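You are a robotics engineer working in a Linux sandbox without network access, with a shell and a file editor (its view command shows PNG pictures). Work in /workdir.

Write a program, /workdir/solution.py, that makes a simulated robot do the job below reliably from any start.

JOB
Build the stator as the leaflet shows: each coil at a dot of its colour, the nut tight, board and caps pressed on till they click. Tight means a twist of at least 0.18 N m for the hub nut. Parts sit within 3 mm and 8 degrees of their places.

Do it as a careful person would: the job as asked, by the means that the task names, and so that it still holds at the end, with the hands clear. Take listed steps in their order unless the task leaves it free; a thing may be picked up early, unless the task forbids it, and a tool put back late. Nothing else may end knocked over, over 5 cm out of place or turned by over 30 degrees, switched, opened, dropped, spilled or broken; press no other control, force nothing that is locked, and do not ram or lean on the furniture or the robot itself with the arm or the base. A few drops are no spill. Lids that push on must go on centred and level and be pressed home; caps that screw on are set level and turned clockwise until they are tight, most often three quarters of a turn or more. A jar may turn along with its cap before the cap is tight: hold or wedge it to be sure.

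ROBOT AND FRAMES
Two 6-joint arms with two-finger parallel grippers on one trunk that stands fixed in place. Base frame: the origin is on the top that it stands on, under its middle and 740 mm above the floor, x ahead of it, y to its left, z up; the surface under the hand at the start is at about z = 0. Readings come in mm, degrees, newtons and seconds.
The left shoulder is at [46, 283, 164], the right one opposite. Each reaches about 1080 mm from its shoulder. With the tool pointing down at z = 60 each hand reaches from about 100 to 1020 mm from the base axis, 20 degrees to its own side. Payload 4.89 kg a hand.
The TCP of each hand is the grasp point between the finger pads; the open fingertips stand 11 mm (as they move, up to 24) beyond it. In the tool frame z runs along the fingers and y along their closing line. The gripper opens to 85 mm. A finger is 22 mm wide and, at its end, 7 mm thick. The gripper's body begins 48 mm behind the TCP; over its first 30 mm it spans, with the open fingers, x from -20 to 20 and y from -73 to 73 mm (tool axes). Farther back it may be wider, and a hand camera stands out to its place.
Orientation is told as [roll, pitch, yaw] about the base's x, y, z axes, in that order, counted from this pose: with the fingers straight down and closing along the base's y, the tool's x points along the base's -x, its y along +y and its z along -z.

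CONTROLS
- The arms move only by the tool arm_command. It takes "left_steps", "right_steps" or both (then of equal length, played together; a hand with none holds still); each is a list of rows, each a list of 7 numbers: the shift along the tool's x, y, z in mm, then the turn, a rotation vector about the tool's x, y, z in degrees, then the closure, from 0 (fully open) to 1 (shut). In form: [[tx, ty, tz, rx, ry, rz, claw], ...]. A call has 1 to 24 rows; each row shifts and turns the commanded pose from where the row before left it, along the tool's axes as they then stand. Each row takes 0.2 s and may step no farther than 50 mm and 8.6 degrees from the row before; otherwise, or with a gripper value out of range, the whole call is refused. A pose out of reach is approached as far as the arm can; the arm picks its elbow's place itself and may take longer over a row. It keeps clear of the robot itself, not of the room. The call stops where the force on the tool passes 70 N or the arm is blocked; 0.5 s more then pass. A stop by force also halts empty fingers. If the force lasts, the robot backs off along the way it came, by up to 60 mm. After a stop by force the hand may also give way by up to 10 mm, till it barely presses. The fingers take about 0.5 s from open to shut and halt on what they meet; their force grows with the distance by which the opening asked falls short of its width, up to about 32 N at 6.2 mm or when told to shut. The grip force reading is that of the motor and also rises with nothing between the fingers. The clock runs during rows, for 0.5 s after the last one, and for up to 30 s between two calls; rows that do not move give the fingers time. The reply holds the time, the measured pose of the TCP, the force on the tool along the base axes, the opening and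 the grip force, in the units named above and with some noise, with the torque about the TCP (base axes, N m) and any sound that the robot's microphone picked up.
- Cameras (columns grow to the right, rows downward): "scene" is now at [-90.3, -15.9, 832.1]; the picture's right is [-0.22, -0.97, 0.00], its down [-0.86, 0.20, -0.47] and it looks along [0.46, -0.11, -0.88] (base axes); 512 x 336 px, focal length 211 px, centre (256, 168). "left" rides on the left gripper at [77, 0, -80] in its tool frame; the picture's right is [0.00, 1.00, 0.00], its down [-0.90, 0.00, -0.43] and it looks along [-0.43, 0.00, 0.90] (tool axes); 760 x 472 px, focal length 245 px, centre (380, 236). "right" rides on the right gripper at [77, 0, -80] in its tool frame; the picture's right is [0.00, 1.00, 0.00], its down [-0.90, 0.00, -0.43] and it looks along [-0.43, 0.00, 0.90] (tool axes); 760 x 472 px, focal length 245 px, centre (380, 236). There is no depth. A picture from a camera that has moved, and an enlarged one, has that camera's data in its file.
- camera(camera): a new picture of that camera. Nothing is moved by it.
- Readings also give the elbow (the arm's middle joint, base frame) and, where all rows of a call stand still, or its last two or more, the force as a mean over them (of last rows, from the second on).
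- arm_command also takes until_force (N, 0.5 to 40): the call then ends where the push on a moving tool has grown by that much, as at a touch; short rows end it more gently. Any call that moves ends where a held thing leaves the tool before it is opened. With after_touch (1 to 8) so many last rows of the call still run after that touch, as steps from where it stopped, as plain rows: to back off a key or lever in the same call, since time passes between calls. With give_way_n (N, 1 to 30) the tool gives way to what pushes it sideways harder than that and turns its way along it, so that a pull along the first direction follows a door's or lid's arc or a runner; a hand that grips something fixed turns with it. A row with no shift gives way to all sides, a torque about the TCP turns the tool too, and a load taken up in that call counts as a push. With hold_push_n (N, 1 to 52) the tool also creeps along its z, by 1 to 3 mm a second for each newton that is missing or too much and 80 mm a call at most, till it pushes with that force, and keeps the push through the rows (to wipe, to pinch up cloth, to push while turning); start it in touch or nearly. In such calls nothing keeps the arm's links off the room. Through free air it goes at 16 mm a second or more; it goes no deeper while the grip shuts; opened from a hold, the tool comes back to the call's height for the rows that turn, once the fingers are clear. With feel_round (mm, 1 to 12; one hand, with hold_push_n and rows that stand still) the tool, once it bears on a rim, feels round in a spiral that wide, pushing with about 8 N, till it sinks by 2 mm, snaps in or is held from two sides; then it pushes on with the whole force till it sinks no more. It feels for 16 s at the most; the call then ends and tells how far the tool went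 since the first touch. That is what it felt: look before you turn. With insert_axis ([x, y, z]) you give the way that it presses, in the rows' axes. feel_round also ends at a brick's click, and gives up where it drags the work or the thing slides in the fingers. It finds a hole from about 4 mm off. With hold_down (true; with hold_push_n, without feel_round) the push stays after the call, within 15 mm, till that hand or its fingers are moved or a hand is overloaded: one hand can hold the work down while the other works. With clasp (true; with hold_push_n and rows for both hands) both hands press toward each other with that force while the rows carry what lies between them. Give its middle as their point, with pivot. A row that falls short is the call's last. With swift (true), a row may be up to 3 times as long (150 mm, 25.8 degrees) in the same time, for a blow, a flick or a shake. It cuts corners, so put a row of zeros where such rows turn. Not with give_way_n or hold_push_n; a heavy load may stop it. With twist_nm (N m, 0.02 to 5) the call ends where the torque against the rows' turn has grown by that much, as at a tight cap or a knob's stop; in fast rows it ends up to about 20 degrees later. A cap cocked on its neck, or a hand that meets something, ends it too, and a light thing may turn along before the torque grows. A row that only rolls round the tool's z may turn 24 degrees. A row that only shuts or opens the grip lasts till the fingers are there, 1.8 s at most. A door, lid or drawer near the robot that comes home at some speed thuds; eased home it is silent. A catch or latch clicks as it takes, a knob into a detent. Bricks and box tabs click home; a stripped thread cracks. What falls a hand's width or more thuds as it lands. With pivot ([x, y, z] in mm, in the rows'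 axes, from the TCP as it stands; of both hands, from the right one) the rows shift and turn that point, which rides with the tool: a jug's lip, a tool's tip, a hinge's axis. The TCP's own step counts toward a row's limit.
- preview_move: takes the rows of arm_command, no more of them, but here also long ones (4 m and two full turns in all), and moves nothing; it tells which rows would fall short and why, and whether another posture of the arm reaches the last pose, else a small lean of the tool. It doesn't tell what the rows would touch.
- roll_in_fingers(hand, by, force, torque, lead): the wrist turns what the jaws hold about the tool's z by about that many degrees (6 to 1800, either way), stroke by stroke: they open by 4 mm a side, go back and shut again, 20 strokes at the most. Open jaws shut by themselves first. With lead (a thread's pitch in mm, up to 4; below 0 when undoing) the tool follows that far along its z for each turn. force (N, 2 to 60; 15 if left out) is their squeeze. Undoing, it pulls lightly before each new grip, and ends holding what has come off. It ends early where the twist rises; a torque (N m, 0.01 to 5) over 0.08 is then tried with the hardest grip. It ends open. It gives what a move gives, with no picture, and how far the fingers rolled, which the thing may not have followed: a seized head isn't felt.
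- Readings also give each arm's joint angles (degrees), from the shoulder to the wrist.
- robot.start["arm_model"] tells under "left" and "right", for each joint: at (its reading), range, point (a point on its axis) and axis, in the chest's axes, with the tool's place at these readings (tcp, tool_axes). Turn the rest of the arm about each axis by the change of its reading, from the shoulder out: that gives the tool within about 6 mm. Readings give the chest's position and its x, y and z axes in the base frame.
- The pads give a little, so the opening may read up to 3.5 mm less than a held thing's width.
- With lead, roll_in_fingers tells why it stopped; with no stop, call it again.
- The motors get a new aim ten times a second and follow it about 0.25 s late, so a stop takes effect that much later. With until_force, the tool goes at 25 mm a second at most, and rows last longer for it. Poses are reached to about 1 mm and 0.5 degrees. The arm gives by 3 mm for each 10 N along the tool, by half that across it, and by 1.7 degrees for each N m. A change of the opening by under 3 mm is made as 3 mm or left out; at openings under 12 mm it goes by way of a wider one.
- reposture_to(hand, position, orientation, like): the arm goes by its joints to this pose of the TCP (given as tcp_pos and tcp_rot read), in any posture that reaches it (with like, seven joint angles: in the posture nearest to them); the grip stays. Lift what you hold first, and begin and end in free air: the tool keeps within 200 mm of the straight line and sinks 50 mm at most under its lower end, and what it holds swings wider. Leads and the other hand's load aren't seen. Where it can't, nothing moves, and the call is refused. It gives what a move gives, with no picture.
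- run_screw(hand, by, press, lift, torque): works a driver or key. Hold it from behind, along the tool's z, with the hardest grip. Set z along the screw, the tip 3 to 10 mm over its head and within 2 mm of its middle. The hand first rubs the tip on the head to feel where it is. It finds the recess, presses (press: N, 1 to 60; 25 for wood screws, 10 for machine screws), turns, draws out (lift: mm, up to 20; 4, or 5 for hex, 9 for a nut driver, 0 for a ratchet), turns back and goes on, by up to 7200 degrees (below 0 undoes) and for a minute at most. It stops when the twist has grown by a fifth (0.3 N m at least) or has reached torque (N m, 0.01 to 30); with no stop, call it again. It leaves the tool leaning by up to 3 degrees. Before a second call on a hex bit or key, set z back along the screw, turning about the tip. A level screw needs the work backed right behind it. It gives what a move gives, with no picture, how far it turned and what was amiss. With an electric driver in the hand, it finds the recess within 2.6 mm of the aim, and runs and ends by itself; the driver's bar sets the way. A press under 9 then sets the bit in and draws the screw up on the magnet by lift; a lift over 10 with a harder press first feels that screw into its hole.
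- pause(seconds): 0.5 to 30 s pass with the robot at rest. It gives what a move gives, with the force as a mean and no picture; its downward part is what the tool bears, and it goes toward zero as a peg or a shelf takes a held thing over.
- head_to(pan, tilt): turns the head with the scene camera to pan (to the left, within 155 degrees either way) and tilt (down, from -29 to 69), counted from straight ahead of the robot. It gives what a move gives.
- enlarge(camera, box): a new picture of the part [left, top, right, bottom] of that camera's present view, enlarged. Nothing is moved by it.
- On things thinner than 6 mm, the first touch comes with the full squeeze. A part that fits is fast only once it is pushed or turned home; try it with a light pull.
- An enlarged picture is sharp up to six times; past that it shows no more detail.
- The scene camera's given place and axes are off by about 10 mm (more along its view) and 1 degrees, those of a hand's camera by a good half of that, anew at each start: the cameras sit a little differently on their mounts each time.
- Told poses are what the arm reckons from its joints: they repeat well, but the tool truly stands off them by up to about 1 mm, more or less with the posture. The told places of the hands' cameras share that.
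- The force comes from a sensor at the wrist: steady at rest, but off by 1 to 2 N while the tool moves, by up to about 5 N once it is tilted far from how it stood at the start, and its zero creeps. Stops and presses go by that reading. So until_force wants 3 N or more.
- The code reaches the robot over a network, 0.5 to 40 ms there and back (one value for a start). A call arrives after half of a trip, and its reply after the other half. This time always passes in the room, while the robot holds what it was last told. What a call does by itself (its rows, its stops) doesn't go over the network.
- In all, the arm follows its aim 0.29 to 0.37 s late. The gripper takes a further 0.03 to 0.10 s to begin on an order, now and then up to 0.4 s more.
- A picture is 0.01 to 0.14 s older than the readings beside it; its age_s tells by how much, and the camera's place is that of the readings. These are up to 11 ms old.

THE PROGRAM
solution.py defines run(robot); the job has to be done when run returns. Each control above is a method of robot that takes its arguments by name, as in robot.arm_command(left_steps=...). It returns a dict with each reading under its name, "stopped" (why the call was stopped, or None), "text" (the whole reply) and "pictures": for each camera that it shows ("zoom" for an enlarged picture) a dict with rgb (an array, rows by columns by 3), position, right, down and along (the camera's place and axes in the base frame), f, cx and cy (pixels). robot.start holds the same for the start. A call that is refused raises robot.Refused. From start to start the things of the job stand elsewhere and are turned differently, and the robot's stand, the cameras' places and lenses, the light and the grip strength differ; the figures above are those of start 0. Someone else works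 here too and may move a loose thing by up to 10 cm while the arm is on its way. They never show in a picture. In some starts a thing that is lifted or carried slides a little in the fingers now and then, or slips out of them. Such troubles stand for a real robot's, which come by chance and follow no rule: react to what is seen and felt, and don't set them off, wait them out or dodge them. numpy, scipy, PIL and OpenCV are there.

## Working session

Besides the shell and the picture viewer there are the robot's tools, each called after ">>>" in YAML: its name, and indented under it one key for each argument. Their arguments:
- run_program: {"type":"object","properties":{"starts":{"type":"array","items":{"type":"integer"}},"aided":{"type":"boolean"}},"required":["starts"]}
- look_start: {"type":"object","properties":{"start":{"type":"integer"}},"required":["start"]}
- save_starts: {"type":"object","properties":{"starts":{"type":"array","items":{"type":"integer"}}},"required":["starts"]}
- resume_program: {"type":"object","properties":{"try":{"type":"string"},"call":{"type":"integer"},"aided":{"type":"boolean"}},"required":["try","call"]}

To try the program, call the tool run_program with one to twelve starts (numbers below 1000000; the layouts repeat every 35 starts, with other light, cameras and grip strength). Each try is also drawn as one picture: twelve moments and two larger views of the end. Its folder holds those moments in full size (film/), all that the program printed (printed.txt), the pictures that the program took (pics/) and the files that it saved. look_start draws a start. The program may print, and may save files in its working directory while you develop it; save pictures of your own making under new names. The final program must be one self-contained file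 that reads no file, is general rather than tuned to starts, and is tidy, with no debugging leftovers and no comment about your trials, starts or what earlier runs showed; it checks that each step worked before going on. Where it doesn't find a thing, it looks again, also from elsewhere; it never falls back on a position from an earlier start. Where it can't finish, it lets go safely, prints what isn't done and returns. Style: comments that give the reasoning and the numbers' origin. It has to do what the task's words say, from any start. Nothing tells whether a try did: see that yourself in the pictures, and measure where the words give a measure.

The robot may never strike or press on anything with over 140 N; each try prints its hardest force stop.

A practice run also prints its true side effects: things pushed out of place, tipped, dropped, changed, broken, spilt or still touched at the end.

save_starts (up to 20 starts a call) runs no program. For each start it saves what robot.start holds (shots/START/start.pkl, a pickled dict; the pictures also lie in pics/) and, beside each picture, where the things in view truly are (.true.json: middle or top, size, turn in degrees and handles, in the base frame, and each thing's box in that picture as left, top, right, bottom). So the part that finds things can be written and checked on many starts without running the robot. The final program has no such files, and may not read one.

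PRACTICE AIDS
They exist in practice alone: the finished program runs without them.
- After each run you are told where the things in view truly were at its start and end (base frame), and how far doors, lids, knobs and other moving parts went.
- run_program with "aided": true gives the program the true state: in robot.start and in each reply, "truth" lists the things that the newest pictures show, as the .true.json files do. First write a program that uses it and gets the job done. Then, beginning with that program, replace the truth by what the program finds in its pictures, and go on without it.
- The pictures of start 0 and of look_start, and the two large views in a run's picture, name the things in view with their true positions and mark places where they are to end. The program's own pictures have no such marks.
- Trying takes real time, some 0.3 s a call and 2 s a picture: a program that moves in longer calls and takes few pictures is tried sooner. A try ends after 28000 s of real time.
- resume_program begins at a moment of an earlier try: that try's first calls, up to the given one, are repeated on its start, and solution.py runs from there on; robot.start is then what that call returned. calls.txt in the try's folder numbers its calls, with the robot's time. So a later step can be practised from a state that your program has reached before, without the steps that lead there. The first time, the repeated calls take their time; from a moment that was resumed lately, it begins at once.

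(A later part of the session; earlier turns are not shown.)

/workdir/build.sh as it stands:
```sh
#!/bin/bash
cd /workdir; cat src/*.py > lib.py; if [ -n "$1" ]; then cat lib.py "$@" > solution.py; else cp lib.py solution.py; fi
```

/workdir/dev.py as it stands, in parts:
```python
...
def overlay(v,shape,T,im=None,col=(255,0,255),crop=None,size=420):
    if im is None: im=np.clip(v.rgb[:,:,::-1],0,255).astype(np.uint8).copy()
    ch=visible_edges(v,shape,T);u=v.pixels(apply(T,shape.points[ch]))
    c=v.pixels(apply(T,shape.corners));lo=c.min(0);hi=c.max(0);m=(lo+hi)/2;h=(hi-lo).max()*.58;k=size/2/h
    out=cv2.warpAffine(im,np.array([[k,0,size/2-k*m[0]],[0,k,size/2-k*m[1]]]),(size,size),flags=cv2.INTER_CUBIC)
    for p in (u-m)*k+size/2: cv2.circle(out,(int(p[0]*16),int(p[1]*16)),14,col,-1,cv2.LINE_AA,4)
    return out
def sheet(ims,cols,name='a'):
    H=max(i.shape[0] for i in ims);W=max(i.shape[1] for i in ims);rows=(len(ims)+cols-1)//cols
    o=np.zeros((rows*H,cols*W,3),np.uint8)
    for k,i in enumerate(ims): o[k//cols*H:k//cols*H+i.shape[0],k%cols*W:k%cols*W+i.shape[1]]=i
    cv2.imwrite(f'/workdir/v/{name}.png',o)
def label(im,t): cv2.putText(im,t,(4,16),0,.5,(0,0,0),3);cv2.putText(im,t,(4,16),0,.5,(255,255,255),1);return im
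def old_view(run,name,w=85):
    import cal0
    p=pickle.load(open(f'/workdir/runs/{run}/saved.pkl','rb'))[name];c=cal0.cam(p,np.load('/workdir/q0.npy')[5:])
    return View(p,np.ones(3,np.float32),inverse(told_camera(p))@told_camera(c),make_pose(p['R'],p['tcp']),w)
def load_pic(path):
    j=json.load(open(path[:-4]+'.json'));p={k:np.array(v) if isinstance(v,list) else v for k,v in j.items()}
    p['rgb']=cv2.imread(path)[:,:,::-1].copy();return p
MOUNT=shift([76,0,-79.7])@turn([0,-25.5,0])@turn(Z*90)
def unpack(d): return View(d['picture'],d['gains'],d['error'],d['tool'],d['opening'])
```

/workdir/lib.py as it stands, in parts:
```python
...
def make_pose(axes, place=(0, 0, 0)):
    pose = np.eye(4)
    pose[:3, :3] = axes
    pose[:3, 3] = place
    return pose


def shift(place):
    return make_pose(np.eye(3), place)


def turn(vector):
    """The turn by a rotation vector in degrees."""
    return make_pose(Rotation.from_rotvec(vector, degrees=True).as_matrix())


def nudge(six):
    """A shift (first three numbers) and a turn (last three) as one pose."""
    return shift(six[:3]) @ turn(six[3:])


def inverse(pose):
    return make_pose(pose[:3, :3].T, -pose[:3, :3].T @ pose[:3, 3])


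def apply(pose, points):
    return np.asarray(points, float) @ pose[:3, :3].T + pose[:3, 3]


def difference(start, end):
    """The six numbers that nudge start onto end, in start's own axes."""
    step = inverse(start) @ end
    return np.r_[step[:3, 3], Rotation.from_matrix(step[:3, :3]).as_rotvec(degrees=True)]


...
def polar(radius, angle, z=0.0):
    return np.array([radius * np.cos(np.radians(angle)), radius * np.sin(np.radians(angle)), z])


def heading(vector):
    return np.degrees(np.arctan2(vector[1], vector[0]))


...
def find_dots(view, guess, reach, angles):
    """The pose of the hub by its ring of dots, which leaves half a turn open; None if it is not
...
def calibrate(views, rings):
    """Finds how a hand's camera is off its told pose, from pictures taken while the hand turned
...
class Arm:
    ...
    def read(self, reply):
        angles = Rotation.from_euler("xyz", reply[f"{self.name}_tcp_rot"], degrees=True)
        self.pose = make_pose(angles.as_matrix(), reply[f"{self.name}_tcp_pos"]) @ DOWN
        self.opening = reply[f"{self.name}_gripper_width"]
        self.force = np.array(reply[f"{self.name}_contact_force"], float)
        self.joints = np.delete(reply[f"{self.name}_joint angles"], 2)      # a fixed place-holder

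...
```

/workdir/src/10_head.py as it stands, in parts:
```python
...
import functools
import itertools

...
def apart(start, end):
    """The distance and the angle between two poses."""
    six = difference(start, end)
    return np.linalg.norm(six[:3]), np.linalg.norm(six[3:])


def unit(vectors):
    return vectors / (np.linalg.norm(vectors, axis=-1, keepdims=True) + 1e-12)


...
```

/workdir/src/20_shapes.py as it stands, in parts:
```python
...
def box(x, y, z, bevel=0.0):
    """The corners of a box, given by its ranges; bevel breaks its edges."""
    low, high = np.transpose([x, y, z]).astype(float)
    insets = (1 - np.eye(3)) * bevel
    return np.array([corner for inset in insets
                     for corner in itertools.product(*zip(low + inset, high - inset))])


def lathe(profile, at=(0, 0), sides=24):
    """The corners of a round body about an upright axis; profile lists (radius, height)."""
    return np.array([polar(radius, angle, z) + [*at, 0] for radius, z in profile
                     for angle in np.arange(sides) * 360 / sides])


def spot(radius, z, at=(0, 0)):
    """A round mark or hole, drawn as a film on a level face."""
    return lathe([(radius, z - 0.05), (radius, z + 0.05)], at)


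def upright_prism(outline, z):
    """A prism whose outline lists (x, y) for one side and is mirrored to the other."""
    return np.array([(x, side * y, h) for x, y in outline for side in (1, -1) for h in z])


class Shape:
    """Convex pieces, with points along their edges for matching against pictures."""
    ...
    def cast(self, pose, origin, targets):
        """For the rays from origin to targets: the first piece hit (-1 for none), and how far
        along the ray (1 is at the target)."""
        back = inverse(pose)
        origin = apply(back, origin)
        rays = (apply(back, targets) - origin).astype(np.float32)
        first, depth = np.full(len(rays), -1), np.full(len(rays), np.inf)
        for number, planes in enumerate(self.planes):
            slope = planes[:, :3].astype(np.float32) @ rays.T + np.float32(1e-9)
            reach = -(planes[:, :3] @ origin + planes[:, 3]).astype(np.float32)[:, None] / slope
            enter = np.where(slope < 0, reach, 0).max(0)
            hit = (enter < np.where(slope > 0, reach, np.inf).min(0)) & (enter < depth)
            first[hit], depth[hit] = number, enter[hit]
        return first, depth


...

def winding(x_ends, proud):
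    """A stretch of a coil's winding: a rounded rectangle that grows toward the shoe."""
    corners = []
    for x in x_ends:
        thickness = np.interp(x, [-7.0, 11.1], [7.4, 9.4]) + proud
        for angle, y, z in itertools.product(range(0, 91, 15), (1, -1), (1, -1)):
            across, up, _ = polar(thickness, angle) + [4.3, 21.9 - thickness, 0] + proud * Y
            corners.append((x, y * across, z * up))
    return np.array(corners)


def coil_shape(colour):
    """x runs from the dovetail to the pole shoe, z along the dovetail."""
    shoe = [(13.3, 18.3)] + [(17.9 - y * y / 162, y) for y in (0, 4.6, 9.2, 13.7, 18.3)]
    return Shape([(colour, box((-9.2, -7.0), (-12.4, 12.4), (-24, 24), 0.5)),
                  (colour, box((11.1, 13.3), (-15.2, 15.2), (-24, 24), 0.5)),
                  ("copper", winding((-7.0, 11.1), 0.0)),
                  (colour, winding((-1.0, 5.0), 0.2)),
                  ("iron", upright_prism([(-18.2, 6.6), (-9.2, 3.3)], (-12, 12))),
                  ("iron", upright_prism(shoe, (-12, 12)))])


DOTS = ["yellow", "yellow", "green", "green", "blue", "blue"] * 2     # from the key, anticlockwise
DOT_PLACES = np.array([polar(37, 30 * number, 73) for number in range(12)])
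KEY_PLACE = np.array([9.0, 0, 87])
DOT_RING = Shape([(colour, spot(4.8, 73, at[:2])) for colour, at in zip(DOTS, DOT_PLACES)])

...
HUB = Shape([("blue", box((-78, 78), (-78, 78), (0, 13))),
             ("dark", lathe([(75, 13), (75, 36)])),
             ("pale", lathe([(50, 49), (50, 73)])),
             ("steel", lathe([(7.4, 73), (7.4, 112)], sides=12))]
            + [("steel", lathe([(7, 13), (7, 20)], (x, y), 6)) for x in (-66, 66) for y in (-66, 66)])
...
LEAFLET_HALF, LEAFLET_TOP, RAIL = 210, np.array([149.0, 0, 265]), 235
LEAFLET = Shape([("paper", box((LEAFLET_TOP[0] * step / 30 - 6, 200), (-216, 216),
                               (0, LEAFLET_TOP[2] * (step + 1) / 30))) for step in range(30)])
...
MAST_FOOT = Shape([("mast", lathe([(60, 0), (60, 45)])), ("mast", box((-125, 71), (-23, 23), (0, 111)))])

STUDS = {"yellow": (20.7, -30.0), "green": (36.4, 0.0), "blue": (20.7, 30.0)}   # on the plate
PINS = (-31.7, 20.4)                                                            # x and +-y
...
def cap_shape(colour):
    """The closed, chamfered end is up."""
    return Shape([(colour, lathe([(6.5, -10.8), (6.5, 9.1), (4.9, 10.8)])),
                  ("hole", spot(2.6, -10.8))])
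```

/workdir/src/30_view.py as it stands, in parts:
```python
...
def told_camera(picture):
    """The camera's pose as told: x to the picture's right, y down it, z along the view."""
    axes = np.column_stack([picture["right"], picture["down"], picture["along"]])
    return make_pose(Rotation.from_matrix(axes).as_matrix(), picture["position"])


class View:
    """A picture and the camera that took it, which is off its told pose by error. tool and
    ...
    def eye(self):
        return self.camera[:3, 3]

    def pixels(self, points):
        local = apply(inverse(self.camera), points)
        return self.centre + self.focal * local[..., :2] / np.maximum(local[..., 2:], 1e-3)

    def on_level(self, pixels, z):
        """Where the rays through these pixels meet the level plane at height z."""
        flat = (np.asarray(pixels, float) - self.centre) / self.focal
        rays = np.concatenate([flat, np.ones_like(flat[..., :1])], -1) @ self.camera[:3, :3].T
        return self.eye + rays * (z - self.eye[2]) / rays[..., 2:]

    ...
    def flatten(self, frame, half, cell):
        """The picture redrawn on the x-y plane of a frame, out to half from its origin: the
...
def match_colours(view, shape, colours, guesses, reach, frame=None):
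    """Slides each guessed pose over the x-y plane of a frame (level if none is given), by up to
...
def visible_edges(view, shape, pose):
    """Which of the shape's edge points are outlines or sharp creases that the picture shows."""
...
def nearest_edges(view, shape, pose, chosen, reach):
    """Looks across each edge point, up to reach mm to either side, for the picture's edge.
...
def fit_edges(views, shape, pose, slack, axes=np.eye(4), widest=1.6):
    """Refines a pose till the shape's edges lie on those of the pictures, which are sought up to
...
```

```bash
cd /workdir
sed -i 's/polar(37, 30 \* number, 73)/polar(36.5, 30 * number, 73)/; s/spot(4.8, 73/spot(4.7, 73/' src/20_shapes.py && ./build.sh && cat > cal1.py <<'EOF'
from dev import *
hub=shift([349.8,-139.9,0]);g=np.ones(3,np.float32);vs=[];rs=[]
fs=sorted(glob.glob('runs/015_start0/pics/*.png'));wide=[i for i,f in enumerate(fs) if f.endswith('right.png') and '000_' not in f][:2]
S=pickle.load(open('runs/007_start0/saved.pkl','rb'))
for p in [load_pic(fs[i]) for i in (wide[0]-2,wide[0]-1,wide[1]-2,wide[1]-1,wide[1]+1)]+[S[f'hub{k}'] for k in range(7)]:
    v=View(p,g,np.eye(4),told_camera(p)@inverse(MOUNT),85);vs.append(v);rs.append(find_dots(v,hub,20,(-3,0,3)))
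e,h,m=calibrate(vs,rs);print(difference(np.eye(4),e),h[:2,3],heading(h[:3,0]),m);np.save('e0.npy',e)
for v in vs:
    v.camera=v.told@e;r,s=fit_edges([v],DOT_RING,h,[1,1,1,.1,.1,1]);print('   ',difference(h,r),round(s,2))
EOF
python cal1.py; python - <<'EOF'
p='/workdir/dev.py';s=open(p).read()
a=s.index('def old_view');b=s.index('def load_pic')
s=s[:a]+'''def old_view(run,name,w=85):
    p=pickle.load(open(f'/workdir/runs/{run}/saved.pkl','rb'))[name]
    return View(p,np.ones(3,np.float32),np.load('/workdir/e0.npy'),make_pose(p['R'],p['tcp']),w)
'''+s[b:]
open(p,'w').write(s)
EOF
cat > fitshape.py <<'EOF'
from dev import *
from scipy.spatial import cKDTree
def fit(build,P,insts,sig=0.5,its=6,name=None,fixed=()):
    """insts: list of (views,pose,slack)"""
    keys=[k for k in P if k not in fixed];P0=dict(P);P=dict(P);poses=[i[1] for i in insts];six=[np.zeros(6) for i in insts]
    for it in range(its):
        sh=build(**P);D=[]
        for k in keys:
            s2=build(**{**P,k:P[k]+.04});f=lambda s:np.c_[s.points,3*np.abs(s.tangents),1.5*s.normals.sum(1)]
            j=cKDTree(f(s2)).query(f(sh))[1];d=s2.points[j]-sh.points;d-=sh.tangents*(d*sh.tangents).sum(1)[:,None]
            d[np.linalg.norm(d,axis=1)>.15]=0;D.append(d/.04)
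        rows=[];rhs=[];n=len(keys)+6*len(insts);reach=[1.2,.9,.6,.45,.35,.3,.3,.3][it];ok=[]
        for i,(views,_,slack) in enumerate(insts):
            c=shift(poses[i][:3,3]);loc=inverse(c)@poses[i];T=c@nudge(six[i])@loc
            for v in views:
                ch=visible_edges(v,sh,T);edge,ac,sc,found=nearest_edges(v,sh,T,ch,reach)
                m=lambda pts:((v.pixels(pts)-edge)*ac).sum(1)/sc
                b=m(apply(T,sh.points[ch]));J=np.zeros((len(ch),n))
                for a,d in enumerate(D): J[:,a]=(m(apply(T,sh.points[ch]+.01*d[ch]))-b)/.01
                for a in range(6): J[:,len(keys)+6*i+a]=(m(apply(c@nudge(six[i]+.01*np.eye(6)[a])@loc,sh.points[ch]))-b)/.01
                rows.append(J[found]);rhs.append(b[found]);ok.append(found&(abs(b)<.2))
        J=np.vstack(rows);b=np.concatenate(rhs);st=np.diag(1/np.r_[[sig]*len(keys),np.ravel([i[2] for i in insts])]**2)
        x0=np.r_[[P[k]-P0[k] for k in keys],np.ravel(six)];x=np.zeros(n)
        for _ in range(4):
            w=1/.3**2/(1+((b+J@x)/(.4*reach))**2)**2;x=-np.linalg.solve(J.T*w@J+st,J.T*w@b+st@x0)
        for a,k in enumerate(keys): P[k]+=x[a]
        six=[s+x[len(keys)+6*i:len(keys)+6*i+6] for i,s in enumerate(six)]
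    sd=np.sqrt(np.diag(np.linalg.inv(J.T*w@J+st)))
    print(name,'share',np.concatenate(ok).mean().round(2),' '.join(f'{k}={P[k]:.2f}'+('?' if sd[a]>.2 else '') for a,k in enumerate(keys)),[s.round(2) for s in six])
    sh=build(**P);return [label(overlay(v,sh,shift(p[:3,3])@nudge(s)@shift(-p[:3,3])@p,size=380),name) for (vs,_,_),p,s in zip(insts,poses,six) for v in vs[:2]]
def coil(a0,a1,b0,b1,wi,wo,h,t0,t1,wy,wz0,wz1,c0,c1,tx,ty0,ty1,tz,sx,sy,se,bev):
    def wind(xs,proud):
        o=[]
        for x in xs:
            t=np.interp(x,[a1,b0],[t0,t1])+proud;zz=np.interp(x,[a1,b0],[wz0,wz1])+proud
            for ang,y,z in itertools.product(range(0,91,15),(1,-1),(1,-1)):
                p=polar(t,ang)+[wy,zz-t,0];o.append((x,y*p[0],z*p[1]))
        return np.array(o)
    shoe=[(b1,sy)]+[(sx-(sx-se)*k*k,sy*k) for k in (0,.25,.5,.75,1)]
    return Shape([('c',box((a0,a1),(-wi,wi),(-h,h),bev)),('c',box((b0,b1),(-wo,wo),(-h,h),bev)),('copper',wind((a1,b0),0)),('c',wind((c0,c1),.2)),
      ('iron',upright_prism([(tx,ty0),(a0,ty1)],(-tz,tz))),('iron',upright_prism(shoe,(-tz,tz)))])
def plate(R,t,rb,hb,bore,dr,sr,sa,srad,sh,px,py,pr,ph,dx):
    pcs=[('dark',lathe([(R,0),(R,t)],sides=48)),('dark',lathe([(rb,t),(rb,hb)])),('hole',spot(bore,hb)),('pale',spot(1.2,hb+.1,(dx,0)))]
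    for a in (-sa,0,sa):
        at=polar(sr,a)[:2];pcs+=[('c',spot(dr,t+.2,at)),('stud',lathe([(srad,t),(srad,sh-.7),(srad-.6,sh)],at,12))]
    for s in (1,-1): pcs.append(('pale',lathe([(pr,t),(pr,ph-.7),(pr-.7,ph)],(px,s*py),12)))
    return Shape(pcs)
def board(x0,x1,L,t,c0,c1,cy,ch,bev,d0,d1,dy,hy,hr,s0,s1,sy,sw,sh):
    pcs=[('green',box((x0,x1),(-L,L),(0,t))),('pale',box((c0,c1),(-cy,cy),(t,ch),bev)),('dark',box((d0,d1),(-dy,dy),(ch-.05,ch+.1)))]
    pcs+=[('hole',spot(hr,t,(0,s*hy))) for s in (1,-1)]+[('dark',box((s0,s1),(y-sw,y+sw),(t,sh))) for y in (-sy,0,sy)]
    return Shape(pcs)
def cap(R,h,cz,cr,hr): return Shape([('c',lathe([(R,-h),(R,h-cz),(R-cr,h)])),('hole',spot(hr,-h))])
def nut(R,h,c,r1,r2,hr): return Shape([('pale',lathe([(R,c-h),(R,h-c)],sides=6)),('pale',lathe([(r1,-h),(r2,c-h),(r2,h-c),(r1,h)])),('hole',spot(hr,h))])
def spacer(R,h,c,hr): return Shape([('brass',lathe([(R-c,-h),(R,c-h),(R,h-c),(R-c,h)])),('hole',spot(hr,h))])
if __name__=='__main__':
    V=lambda *n,run='007_start0',w=85:[old_view(run,k,w) for k in n];S=[2,2,.15,.1,.1,3];ims=[]
    ims+=fit(coil,dict(a0=-9.1,a1=-6.9,b0=10.9,b1=13.1,wi=12.2,wo=15,h=23.8,t0=7.3,t1=9.3,wy=4.2,wz0=21,wz1=21.7,c0=-1,c1=5,tx=-17.95,ty0=6.5,ty1=3.3,tz=11.9,sx=17.8,sy=18,se=15.6,bev=.5),[(V('coil1','coil3','coil0','coil4'),shift([308,-330.4,28])@turn(Z*-176.85),S)],name='coil',its=7)
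    ims+=fit(plate,dict(R=50,t=3,rb=13.9,hb=14,bore=7.9,dr=8.9,sr=35.9,sa=55.3,srad=2,sh=12.4,px=-31.2,py=20.1,pr=2,ph=8,dx=12),[(V('plate0','plate1'),shift([401,37.7,0])@turn(Z*14.07),S)],name='plate',its=7)
    ims+=fit(board,dict(x0=-10,x1=10,L=27,t=1.6,c0=-3.8,c1=8.1,cy=9.9,ch=14.6,bev=.8,d0=-1.3,d1=5.6,dy=7.9,hy=20.1,hr=2.5,s0=-8.7,s1=-6.7,sy=11.9,sw=2.2,sh=6.5),[(V('board0','board1'),shift([486.7,-138.5,0])@turn(Z*-27.8),S)],name='board',its=7)
    c=cap_shape('blue');v=V('cap0','cap1');T=match_colours(v[0],c,['blue'],[shift([390,-359,6.5])@turn(Z*a)@turn(Y*90) for a in range(0,360,5)],5)[0][1]
    v2=V('ycap0','ycap1');T2=match_colours(v2[0],cap_shape('yellow'),['yellow'],[shift([519,-428,6.5])@turn(Z*a)@turn(Y*90) for a in range(0,360,5)],5)[0][1]
    ims+=fit(cap,dict(R=6.45,h=10.6,cz=1.6,cr=1.6,hr=2.6),[(v,T,S),(v2,T2,S)],name='cap',its=7)[1:]
    ims+=fit(nut,dict(R=12.6,h=5.5,c=.8,r1=10,r2=10.9,hr=7.2),[(V('nut0'),shift([619.5,-393.7,5.5])@turn(Z*53.7),S)],name='nut',its=7,fixed=['h'])
    ims+=fit(spacer,dict(R=11.4,h=6,c=.7,hr=8.2),[(V('spacer0'),shift([180,-99.2,6]),S)],name='spacer',its=7,fixed=['h'])
    sheet(ims,4)
EOF
python fitshape.py
```

```text
[ 3.03  2.36 -3.41 -0.26 -0.27 -0.11] [ 349.66 -139.92] -0.10864224148781869 0.10832601049212236
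    [ 0.07 -0.04  0.06  0.01  0.02  0.01] 1.0
    [-0.15  0.25  0.18  0.    0.    0.  ] 1.0
    [-0.05  0.   -0.24  0.01  0.   -0.01] 1.0
    [-0.23  0.16 -0.28 -0.   -0.    0.02] 1.0
    [-0.11  0.01  0.09 -0.    0.02  0.02] 1.0
    [ 0.08  0.03 -0.27 -0.    0.    0.02] 1.0
    [-0.14  0.05 -0.09  0.01 -0.01  0.01] 0.93
    [ 0.15  0.11 -0.09  0.02  0.01 -0.05] 0.94
    [ 0.13 -0.19  0.16  0.02  0.03  0.02] 0.95
    [ 0.13 -0.21 -0.24  0.01  0.   -0.  ] 1.0
    [ 0.03  0.03 -0.22  0.    0.   -0.05] 1.0
    [ 0.17 -0.16 -0.28  0.    0.    0.02] 1.0
coil share 0.75 a0=-8.99 a1=-6.88 b0=11.01 b1=13.11 wi=12.30 wo=14.89 h=23.88 t0=7.18? t1=9.27? wy=4.07 wz0=21.64 wz1=22.67 c0=-0.96 c1=5.11 tx=-18.02 ty0=6.51 ty1=3.54 tz=11.91 sx=17.57 sy=18.11 se=15.50 bev=0.53 [array([-0.  ,  0.05, -0.04, -0.04,  0.04, -0.31])]
plate share 0.96 R=50.04 t=2.72 rb=14.06 hb=13.77 bore=8.12 dr=9.08 sr=36.03 sa=55.00 srad=2.43 sh=12.61 px=-31.01 py=20.03 pr=2.08 ph=8.26? dx=12.41 [array([-0.27,  0.11, -0.07,  0.1 ,  0.08, -0.18])]
board share 0.94 x0=-10.01 x1=9.98 L=26.99 t=1.53 c0=-4.02 c1=8.01 cy=10.03 ch=14.57 bev=0.94 d0=-1.44 d1=5.48 dy=7.97 hy=19.98 hr=2.53 s0=-8.72 s1=-6.80 sy=12.01 sw=1.92 sh=6.42 [array([-0.07,  0.13,  0.02,  0.02, -0.01, -0.05])]
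cap share 0.88 R=6.54 h=10.54 cz=1.44 cr=1.39 hr=2.60? [array([-0.3 , -0.01, -0.08, -0.01, -0.  , -1.06]), array([ 0.2 ,  0.06, -0.15, -0.01,  0.  , -1.62])]
nut share 0.86 R=12.79 c=0.49? r1=10.00? r2=10.98 hr=7.26 [array([-0.05,  0.64,  0.  , -0.  , -0.  , -0.02])]
spacer share 1.0 R=10.79 c=0.69? hr=8.98 [array([-0.16, -0.28,  0.  ,  0.  , -0.  , -0.  ])]
```

View /workdir/v/a.png

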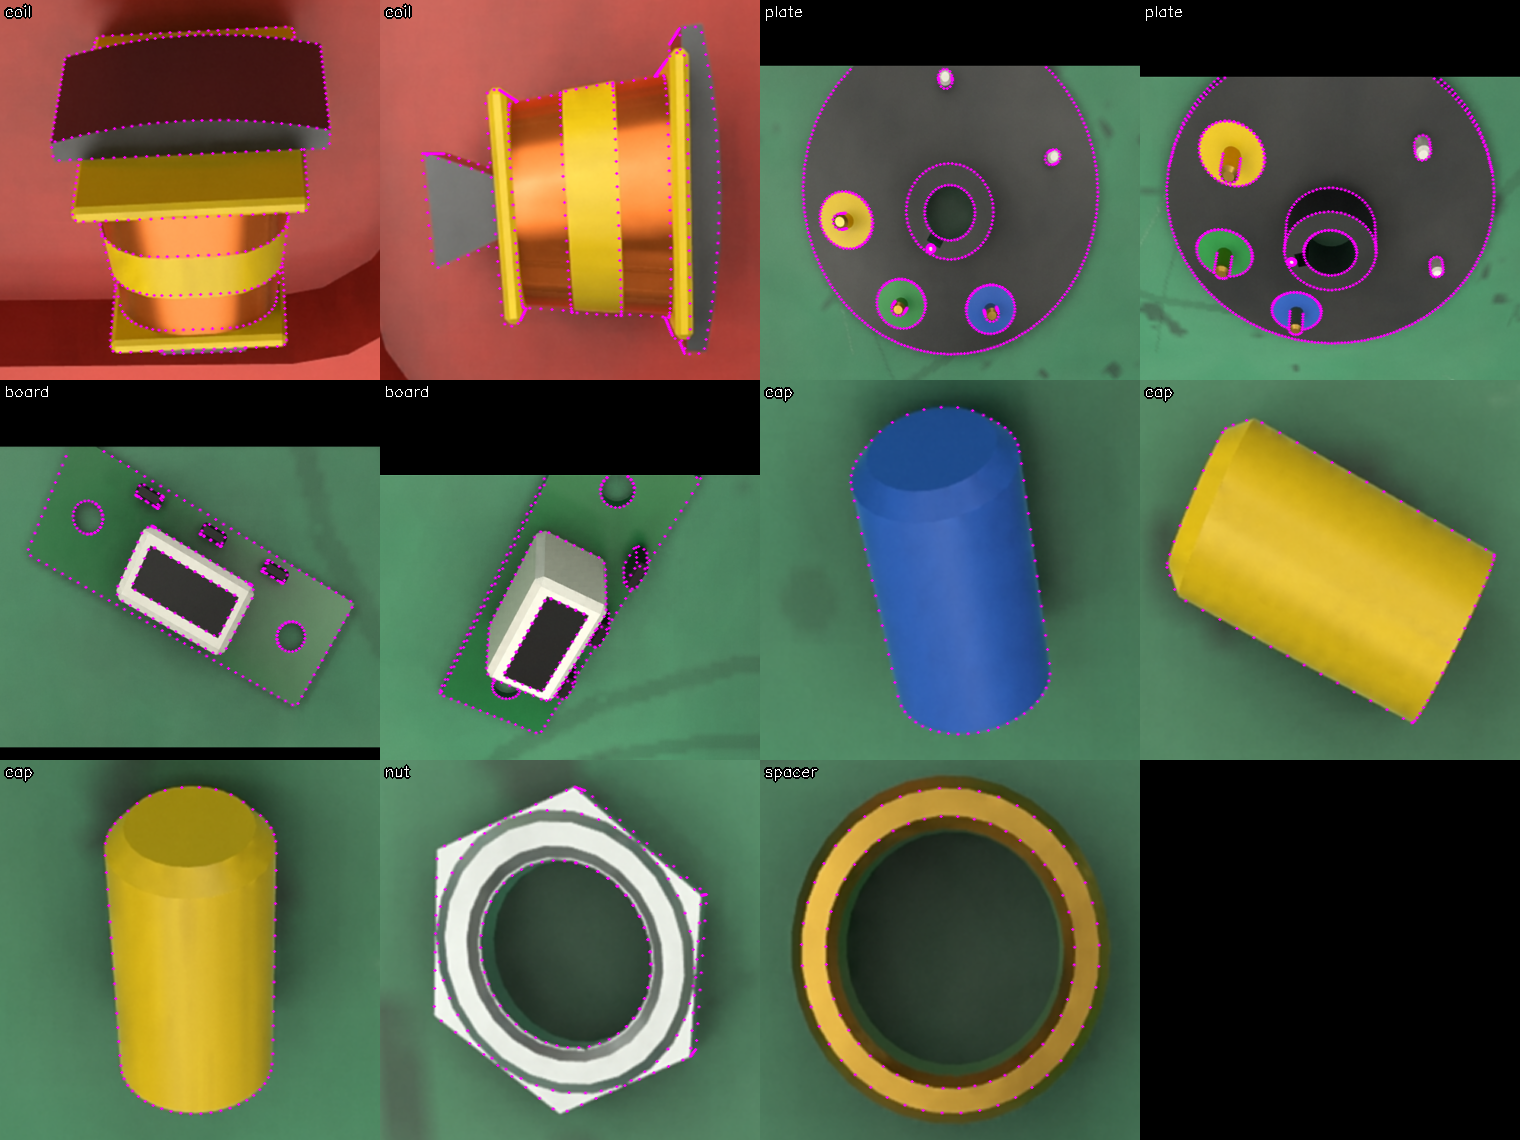

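```bash
cd /workdir
python - <<'EOF'
p='/workdir/src/20_shapes.py';s=open(p).read()
a=s.index('def winding(');b=s.index('DOTS = [')
s=s[:a]+'''def winding(x_ends, proud):
    """A stretch of a coil's winding: a rounded rectangle that grows toward the shoe."""
    corners = []
    for x in x_ends:
        radius, end = (np.interp(x, [-6.9, 11], sizes) + proud for sizes in ([7.2, 9.3], [21.6, 22.7]))
        for angle, y, z in itertools.product(range(0, 91, 15), (1, -1), (1, -1)):
            across, up, _ = polar(radius, angle) + [4.1, end - radius, 0]
            corners.append((x, y * across, z * up))
    return np.array(corners)


def coil_shape(colour):
    """x runs from the dovetail to the pole shoe, z along the dovetail."""
    shoe = [(13.1, 18.1)] + [(17.6 - y * y / 158, y) for y in np.linspace(0, 18.1, 5)]
    return Shape([(colour, box((-9.0, -6.9), (-12.3, 12.3), (-23.9, 23.9), 0.5)),
                  (colour, box((11.0, 13.1), (-14.9, 14.9), (-23.9, 23.9), 0.5)),
                  ("copper", winding((-6.9, 11.0), 0.0)),
                  (colour, winding((-1.0, 5.1), 0.2)),
                  ("iron", upright_prism([(-18, 6.5), (-9, 3.5)], (-12, 12))),
                  ("iron", upright_prism(shoe, (-12, 12)))])


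'''+s[b:]
a=s.index('STUDS = {')
s=s[:a]+'''STUDS = {"yellow": polar(36, -55), "green": polar(36, 0), "blue": polar(36, 55)}    # on the plate
PINS = np.array([(-31.0, 20, 0), (-31.0, -20, 0)])

# x runs toward the keyway; the origin is in the middle of the underside.
PLATE = Shape([("dark", lathe([(50, 0), (50, 2.8)], sides=48)), ("dark", lathe([(14, 2.8), (14, 13.9)])),
               ("hole", spot(8.1, 13.9)), ("pale", spot(1.2, 14, (12.4, 0)))]
              + [(colour, spot(9, 3, at[:2])) for colour, at in STUDS.items()]
              + [("stud", lathe([(2.4, 3), (2.4, 11.9), (1.8, 12.6)], at[:2], 12)) for at in STUDS.values()]
              + [("pale", lathe([(2.1, 2.8), (2.1, 7.5), (1.4, 8.2)], at[:2], 12)) for at in PINS])

SPACER = Shape([("brass", lathe([(10.8, -6), (11.5, -5.3), (11.5, 5.3), (10.8, 6)]))]
               + [(colour, spot(radius, side * z)) for side in (1, -1)
                  for colour, radius, z in (("brass", 10.8, 6), ("hole", 9, 6.05))])

# Two of its flats face along y.
NUT = Shape([("pale", lathe([(12.7, -4.7), (12.7, 4.7)], sides=6)),
             ("pale", lathe([(10.1, -5.5), (11, -4.7), (11, 4.7), (10.1, 5.5)]))]
            + [(colour, spot(radius, side * z)) for side in (1, -1)
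               for colour, radius, z in (("pale", 10.1, 5.5), ("hole", 8.1, 5.55))])

# The sensors are on the -x side; the origin is on the underside, between the holes.
BOARD = Shape([("green", box((-10, 10), (-27, 27), (0, 1.55))),
               ("pale", box((-4, 8), (-10, 10), (1.55, 14.6), 0.9)),
               ("dark", box((-1.5, 5.5), (-8, 8), (14.55, 14.7)))]
              + [("hole", spot(2.5, 1.55, (0, y))) for y in PINS[:, 1]]
              + [("dark", box((-8.7, -6.8), (y - 1.9, y + 1.9), (1.55, 6.4))) for y in (-12, 0, 12)])


def cap_shape(colour):
    """The closed, chamfered end is up."""
    return Shape([(colour, lathe([(6.5, -10.5), (6.5, 9.05), (5.1, 10.5)])), ("hole", spot(2.9, -10.5))])


'''
s=s.replace('''        first, depth = np.full(len(rays), -1), np.full(len(rays), np.inf)
        for number, planes in enumerate(self.planes):
            slope = planes[:, :3].astype(np.float32) @ rays.T + np.float32(1e-9)
''','''        first, depth = np.full(len(rays), -1), np.full(len(rays), np.inf)
        near = np.flatnonzero(np.linalg.norm(np.cross(origin, unit(rays)), axis=1) < self.radius)
        for number, planes in enumerate(self.planes):
            slope = planes[:, :3].astype(np.float32) @ rays[near].T + np.float32(1e-9)
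''').replace('''            hit = (enter < np.where(slope > 0, reach, np.inf).min(0)) & (enter < depth)
            first[hit], depth[hit] = number, enter[hit]
''','''            hit = (enter < np.where(slope > 0, reach, np.inf).min(0)) & (enter < depth[near])
            first[near[hit]], depth[near[hit]] = number, enter[hit]
''')
open(p,'w').write(s)
EOF
cat > src/25_kinds.py <<'EOF'
# ---------------------------------------------------------------------------------------------
# The kinds of parts: how they look, lie, are gripped and go in
# ---------------------------------------------------------------------------------------------

def spins(step, extent=360):
    return [turn(Z * angle) for angle in range(0, extent, step)]


@dataclass(eq=False)
class Grip:
    """A way to pinch a part. The frame's origin lies between the two faces and its y runs across
    them. The fingertips go bite mm past the origin, but stay above floor along the frame's z."""
    frame: np.ndarray
    width: float
    bite: float
    floor: float = -np.inf
    assembles: bool = True              # whether the part can be put in its seat with this grip

    @property
    def gape(self):
        return self.width + 13          # wide enough to go round a part that is 6 mm off


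def grips(middle, frames, *sizes, **more):
    """The same grip under each of a part's symmetries."""
    return [Grip(frame @ shift(middle), *sizes, **more) for frame in frames]


@dataclass(eq=False)
class Kind:
    name: str
    shape: Shape
    marks: dict             # the colours that tell it, each with the least area (mm2) ever in sight
    downs: list             # the directions that may point down when it rests, the upright one first
    grips: list
    likenesses: list        # turns after which it looks and fits the same
    count: int = 1

    def resting(self, down):
        """Its pose on a floor at the origin, with that direction down."""
        down = unit(np.array(down, float))
        axis = np.cross(down, -Z)
        angle = np.degrees(np.arctan2(np.linalg.norm(axis), -down[2]))
        return shift(Z * (self.shape.corners @ down).max()) @ turn(unit(axis + 1e-9 * Y) * angle)


ENDS = [np.eye(4), turn(X * 180)]       # either end up
COLOURS = ["yellow", "green", "blue"]

# A coil is taken by the end of its two flanges. The fingertips stay 2.5 mm above the dovetail,
# whose end is level with the top of the hub once the coil is home.
COIL_GRIPS = grips([0, -2.05, 20], [end @ turn(Z * 90) for end in ENDS], 22.1, 6, floor=-5.5)
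# One that has fallen on its shoe or dovetail is taken by the edges of the shoe.
COIL_GRIPS += grips([12, 0, 0], ENDS[:1], 36.2, 8, assembles=False)
COILS = {colour: Kind(f"{colour} coil", coil_shape(colour), {colour: 60, "copper": 60},
                      [-Z, (-0.27, 0.96, 0), X, -X, (-0.8, 0, -0.6)], COIL_GRIPS, ENDS, count=4)
         for colour in COLOURS}
CAPS = {colour: Kind(f"{colour} cap", cap_shape(colour), {colour: 60}, [-Z, X, Z],
                     grips([0, 0, 3], spins(15, 180), 13, 6.5), spins(15))
        for colour in COLOURS}
TERMINAL_PLATE = Kind("terminal plate", PLATE, {"dark": 3000, "yellow": 60, "green": 40, "blue": 60}, [-Z],
                      grips([0, 0, 10], spins(15, 180), 28, 6, floor=-5), [np.eye(4)])
BRASS_SPACER = Kind("spacer", SPACER, {"brass": 50}, [-Z, X], grips([0, 0, 0], spins(15, 180), 23, 4),
                    [spin @ end for spin in spins(15) for end in ENDS])
HUB_NUT = Kind("nut", NUT, {"pale": 70}, [-Z, Y], grips([0, 0, 0], spins(60, 180), 22, 4),
               [spin @ end for spin in spins(60) for end in ENDS])
# The board is taken by its connector, above the sensors; by its ends only to turn it over.
HALL_BOARD = Kind("hall board", BOARD, {"pale": 50, "dark": 30}, [-Z, (0.99, 0, 0.16), (-0.92, 0, 0.39), Z],
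                  grips([2, 0, 11], ENDS[:1], 20, 6, floor=-4)
                  + grips([0, 0, 0.8], ENDS[:1], 54, 6, assembles=False), [np.eye(4)])
KINDS = [TERMINAL_PLATE, *COILS.values(), HALL_BOARD, HUB_NUT, BRASS_SPACER, *CAPS.values()]   # by size


@dataclass(eq=False)
class Part:
    kind: Kind
    pose: np.ndarray = None             # None while it is held or lost
    seated: bool = False

    @property
    def name(self):
        return self.kind.name


@dataclass(eq=False)
class Hold:
    """A part in the fingers; pose is in the tool's frame."""
    part: Part
    grip: Grip
    pose: np.ndarray


EOF
sed -i 's/^import itertools$/import itertools\nfrom dataclasses import dataclass/' src/10_head.py
cat > src/37_parts.py <<'EOF'
# ---------------------------------------------------------------------------------------------
# Finding loose parts
# ---------------------------------------------------------------------------------------------

def likely_places(view, kind, around, reach):
    """Where, within reach of a place, the picture has a patch of the kind's colours and size."""
    cell, height = 1.5, np.ptp(kind.shape.corners[:, 2]) * 0.7
    places, maps, _ = view.flatten(shift([*around[:2], height]), reach + kind.shape.radius, cell)
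    size = kind.shape.radius / cell
    window = (2 * int(size) + 1,) * 2
    enough = np.all([cv2.boxFilter(maps[colour], -1, window, normalize=False) * cell ** 2 > least
                     for colour, least in kind.marks.items()], axis=0)
    coloured = np.minimum(sum(maps[colour] for colour in kind.marks), 1)
    patch = cv2.GaussianBlur(coloured, (0, 0), 0.5 * size) - cv2.GaussianBlur(coloured, (0, 0), 1.1 * size)
    peaks = enough & (patch > 0.05) & (patch == cv2.dilate(patch, np.ones(window, np.uint8)))
    peaks &= np.linalg.norm(places[..., :2] - around[:2], axis=2) < reach
    return places[peaks][np.argsort(-patch[peaks])]


def recognise(view, kind, place, floor, downs):
    """The best fit of a part that rests near a place on a floor of that height, in any of the
    given ways. Gives a score from 0 to 1 and the pose."""
    guesses = []
    for down in downs:
        rest = kind.resting(down)
        middle = np.mean([apply(rest, kind.shape.corners).min(0), apply(rest, kind.shape.corners).max(0)], 0)
        under = view.on_level(view.pixels(place), floor + middle[2]) * [1, 1, 0] + floor * Z
        turns = [spin for spin in spins(10)]
        guesses += [shift(under) @ spin @ rest for spin in turns]
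    found = match_colours(view, kind.shape, list(kind.marks), guesses, 0.35 * kind.shape.radius + 3)
    fits, tried = [], []
    for overlap, pose in found:
        if overlap < 0.7 * found[0][0] or len(tried) == 4:
            break
        if all(likeness_gap(kind, pose, other)[1] > 40 for other in tried):
            tried.append(pose)
            pose, share = fit_edges([view], kind.shape, pose, [2, 2, 0.3, 0.3, 0.3, 6])
            fits.append((overlap * share, pose, overlap, share))
    return max(fits, key=lambda fit: fit[0])


def likeness_gap(kind, pose, other):
    """The distance and the angle between two poses of a part, its symmetries left aside."""
    return min((apart(pose @ likeness, other) for likeness in kind.likenesses), key=lambda gap: gap[1])


EOF
./build.sh; cat > t3.py <<'EOF'
from dev import *
import sys
def truth(s):
    th={}
    for c in ('scene','left','right'):
        for t in json.load(open(f'shots/{s}/pics/000_{c}.true.json'))['things']: th[(t['name'],tuple(t['centre']))]=t
    return th
for run in sys.argv[1:]:
    S=pickle.load(open(f'runs/{run}/survey.pkl','rb'));vs=[unpack(d) for d in S['views']];th=truth(int(run.split('start')[1]))
    fixed=[(HUB,S['hub']),(LEAFLET,S['leaflet']),(MAST_FOOT,np.eye(4))]
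    for kind in KINDS:
        t=time.time();out=[]
        for i,v in enumerate(vs):
            for p in likely_places(v,kind,v.on_level([380,236],0),380):
                if apply(inverse(S['leaflet']),p)[0]>RAIL or any(sh.cast(T,v.eye,p[None])[1][0]<1 for sh,T in fixed): continue
                out.append((*recognise(v,kind,p,4*(kind.count>1),kind.downs[:1+2*('cap' in kind.name)]),i))
        out.sort(key=lambda o:-o[0]);acc=[]
        for o in out:
            if all(np.linalg.norm(o[1][:2,3]-a[1][:2,3])>20 for a in acc): acc.append(o)
        for o in acc[:kind.count]: fixed.append((kind.shape,o[1]))
        print(kind.name,len(out),f'{time.time()-t:.1f}s',' | '.join(f'{o[1][0,3]:.0f},{o[1][1,3]:.0f},{o[1][2,3]:.0f} {heading(o[1][:3,0 if abs(o[1][2,2])>.5 else 2]):.0f} {o[2]:.2f} {o[3]:.2f}' for o in acc[:kind.count+1]))
    sheet([label(cv2.resize(np.clip(v.rgb[:,:,::-1],0,255).astype(np.uint8),None,fx=.5,fy=.5),str(i)) for i,v in enumerate(vs)],4)
EOF
python t3.py 015_start0 016_start10
```

```text
terminal plate 2 2.0s 401,38,0 14 0.80 0.96
yellow coil 15 4.5s 247,45,28 -175 0.73 0.92 | 160,179,28 -178 0.79 0.85 | 307,-331,28 -177 0.59 0.88 | 235,-403,28 179 0.38 0.88 | 233,-333,28 -178 0.29 0.81
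green coil 7 2.7s 234,186,28 -172 0.62 0.82 | 233,-333,28 -178 0.51 0.82 | 241,116,28 -171 0.58 0.70
blue coil 9 3.0s 173,39,28 -172 0.64 0.86 | 166,109,28 -177 0.57 0.93 | 310,-470,28 -178 0.53 0.89 | 309,-401,28 -175 0.43 0.89
hall board 30 8.7s 490,-138,-0 153 0.60 0.45 | 158,4,-0 90 0.35 0.31
nut 106 15.7s 619,-392,6 51 0.85 0.75 | 274,-49,6 -0 0.54 0.39
spacer 6 1.7s 179,-97,6 10 0.69 0.79 | 240,-483,6 1 0.49 0.41
yellow cap 8 3.1s 520,-426,7 -117 0.91 1.00 | 239,-482,6 -175 0.56 0.89
green cap 6 2.9s 509,-249,11 20 0.96 0.93 | 245,114,11 20 0.57 0.53
blue cap 32 9.6s 389,-357,6 -81 0.94 1.00 | 285,-54,7 -0 0.65 0.57
terminal plate 1 1.3s 16,-146,0 -11 0.92 0.96
yellow coil 11 2.9s 178,-161,28 12 0.63 0.91 | 278,189,28 33 0.59 0.97 | 282,-282,28 9 0.48 0.89 | 269,349,28 28 0.45 0.85 | 305,288,28 28 0.22 0.75
green coil 6 2.0s 210,-298,28 15 0.61 0.80 | 194,-230,28 13 0.52 0.82 | 342,228,28 32 0.37 0.79 | 306,288,28 30 0.37 0.76
blue coil 5 2.0s 252,-147,28 16 0.55 0.80 | 267,-213,28 11 0.43 0.91 | 242,250,28 35 0.39 0.88 | 206,310,28 31 0.40 0.84
hall board 42 11.4s -52,-251,0 -110 0.64 0.72 | -297,-655,-0 0 0.22 0.37
nut 178 25.6s -24,93,6 22 0.84 0.53 | 9,-250,6 50 0.69 0.28
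spacer 7 2.1s -21,308,6 10 0.60 0.50 | 35,-175,6 20 0.67 0.30
yellow cap 8 3.4s 118,255,7 71 0.92 1.00 | 34,-177,7 -151 0.77 0.58
green cap 5 2.6s 37,199,6 -7 0.92 1.00 | 51,-154,7 -127 0.59 0.45
blue cap 45 15.2s -19,186,6 77 0.89 0.90 | -296,-281,7 90 0.70 0.64
```

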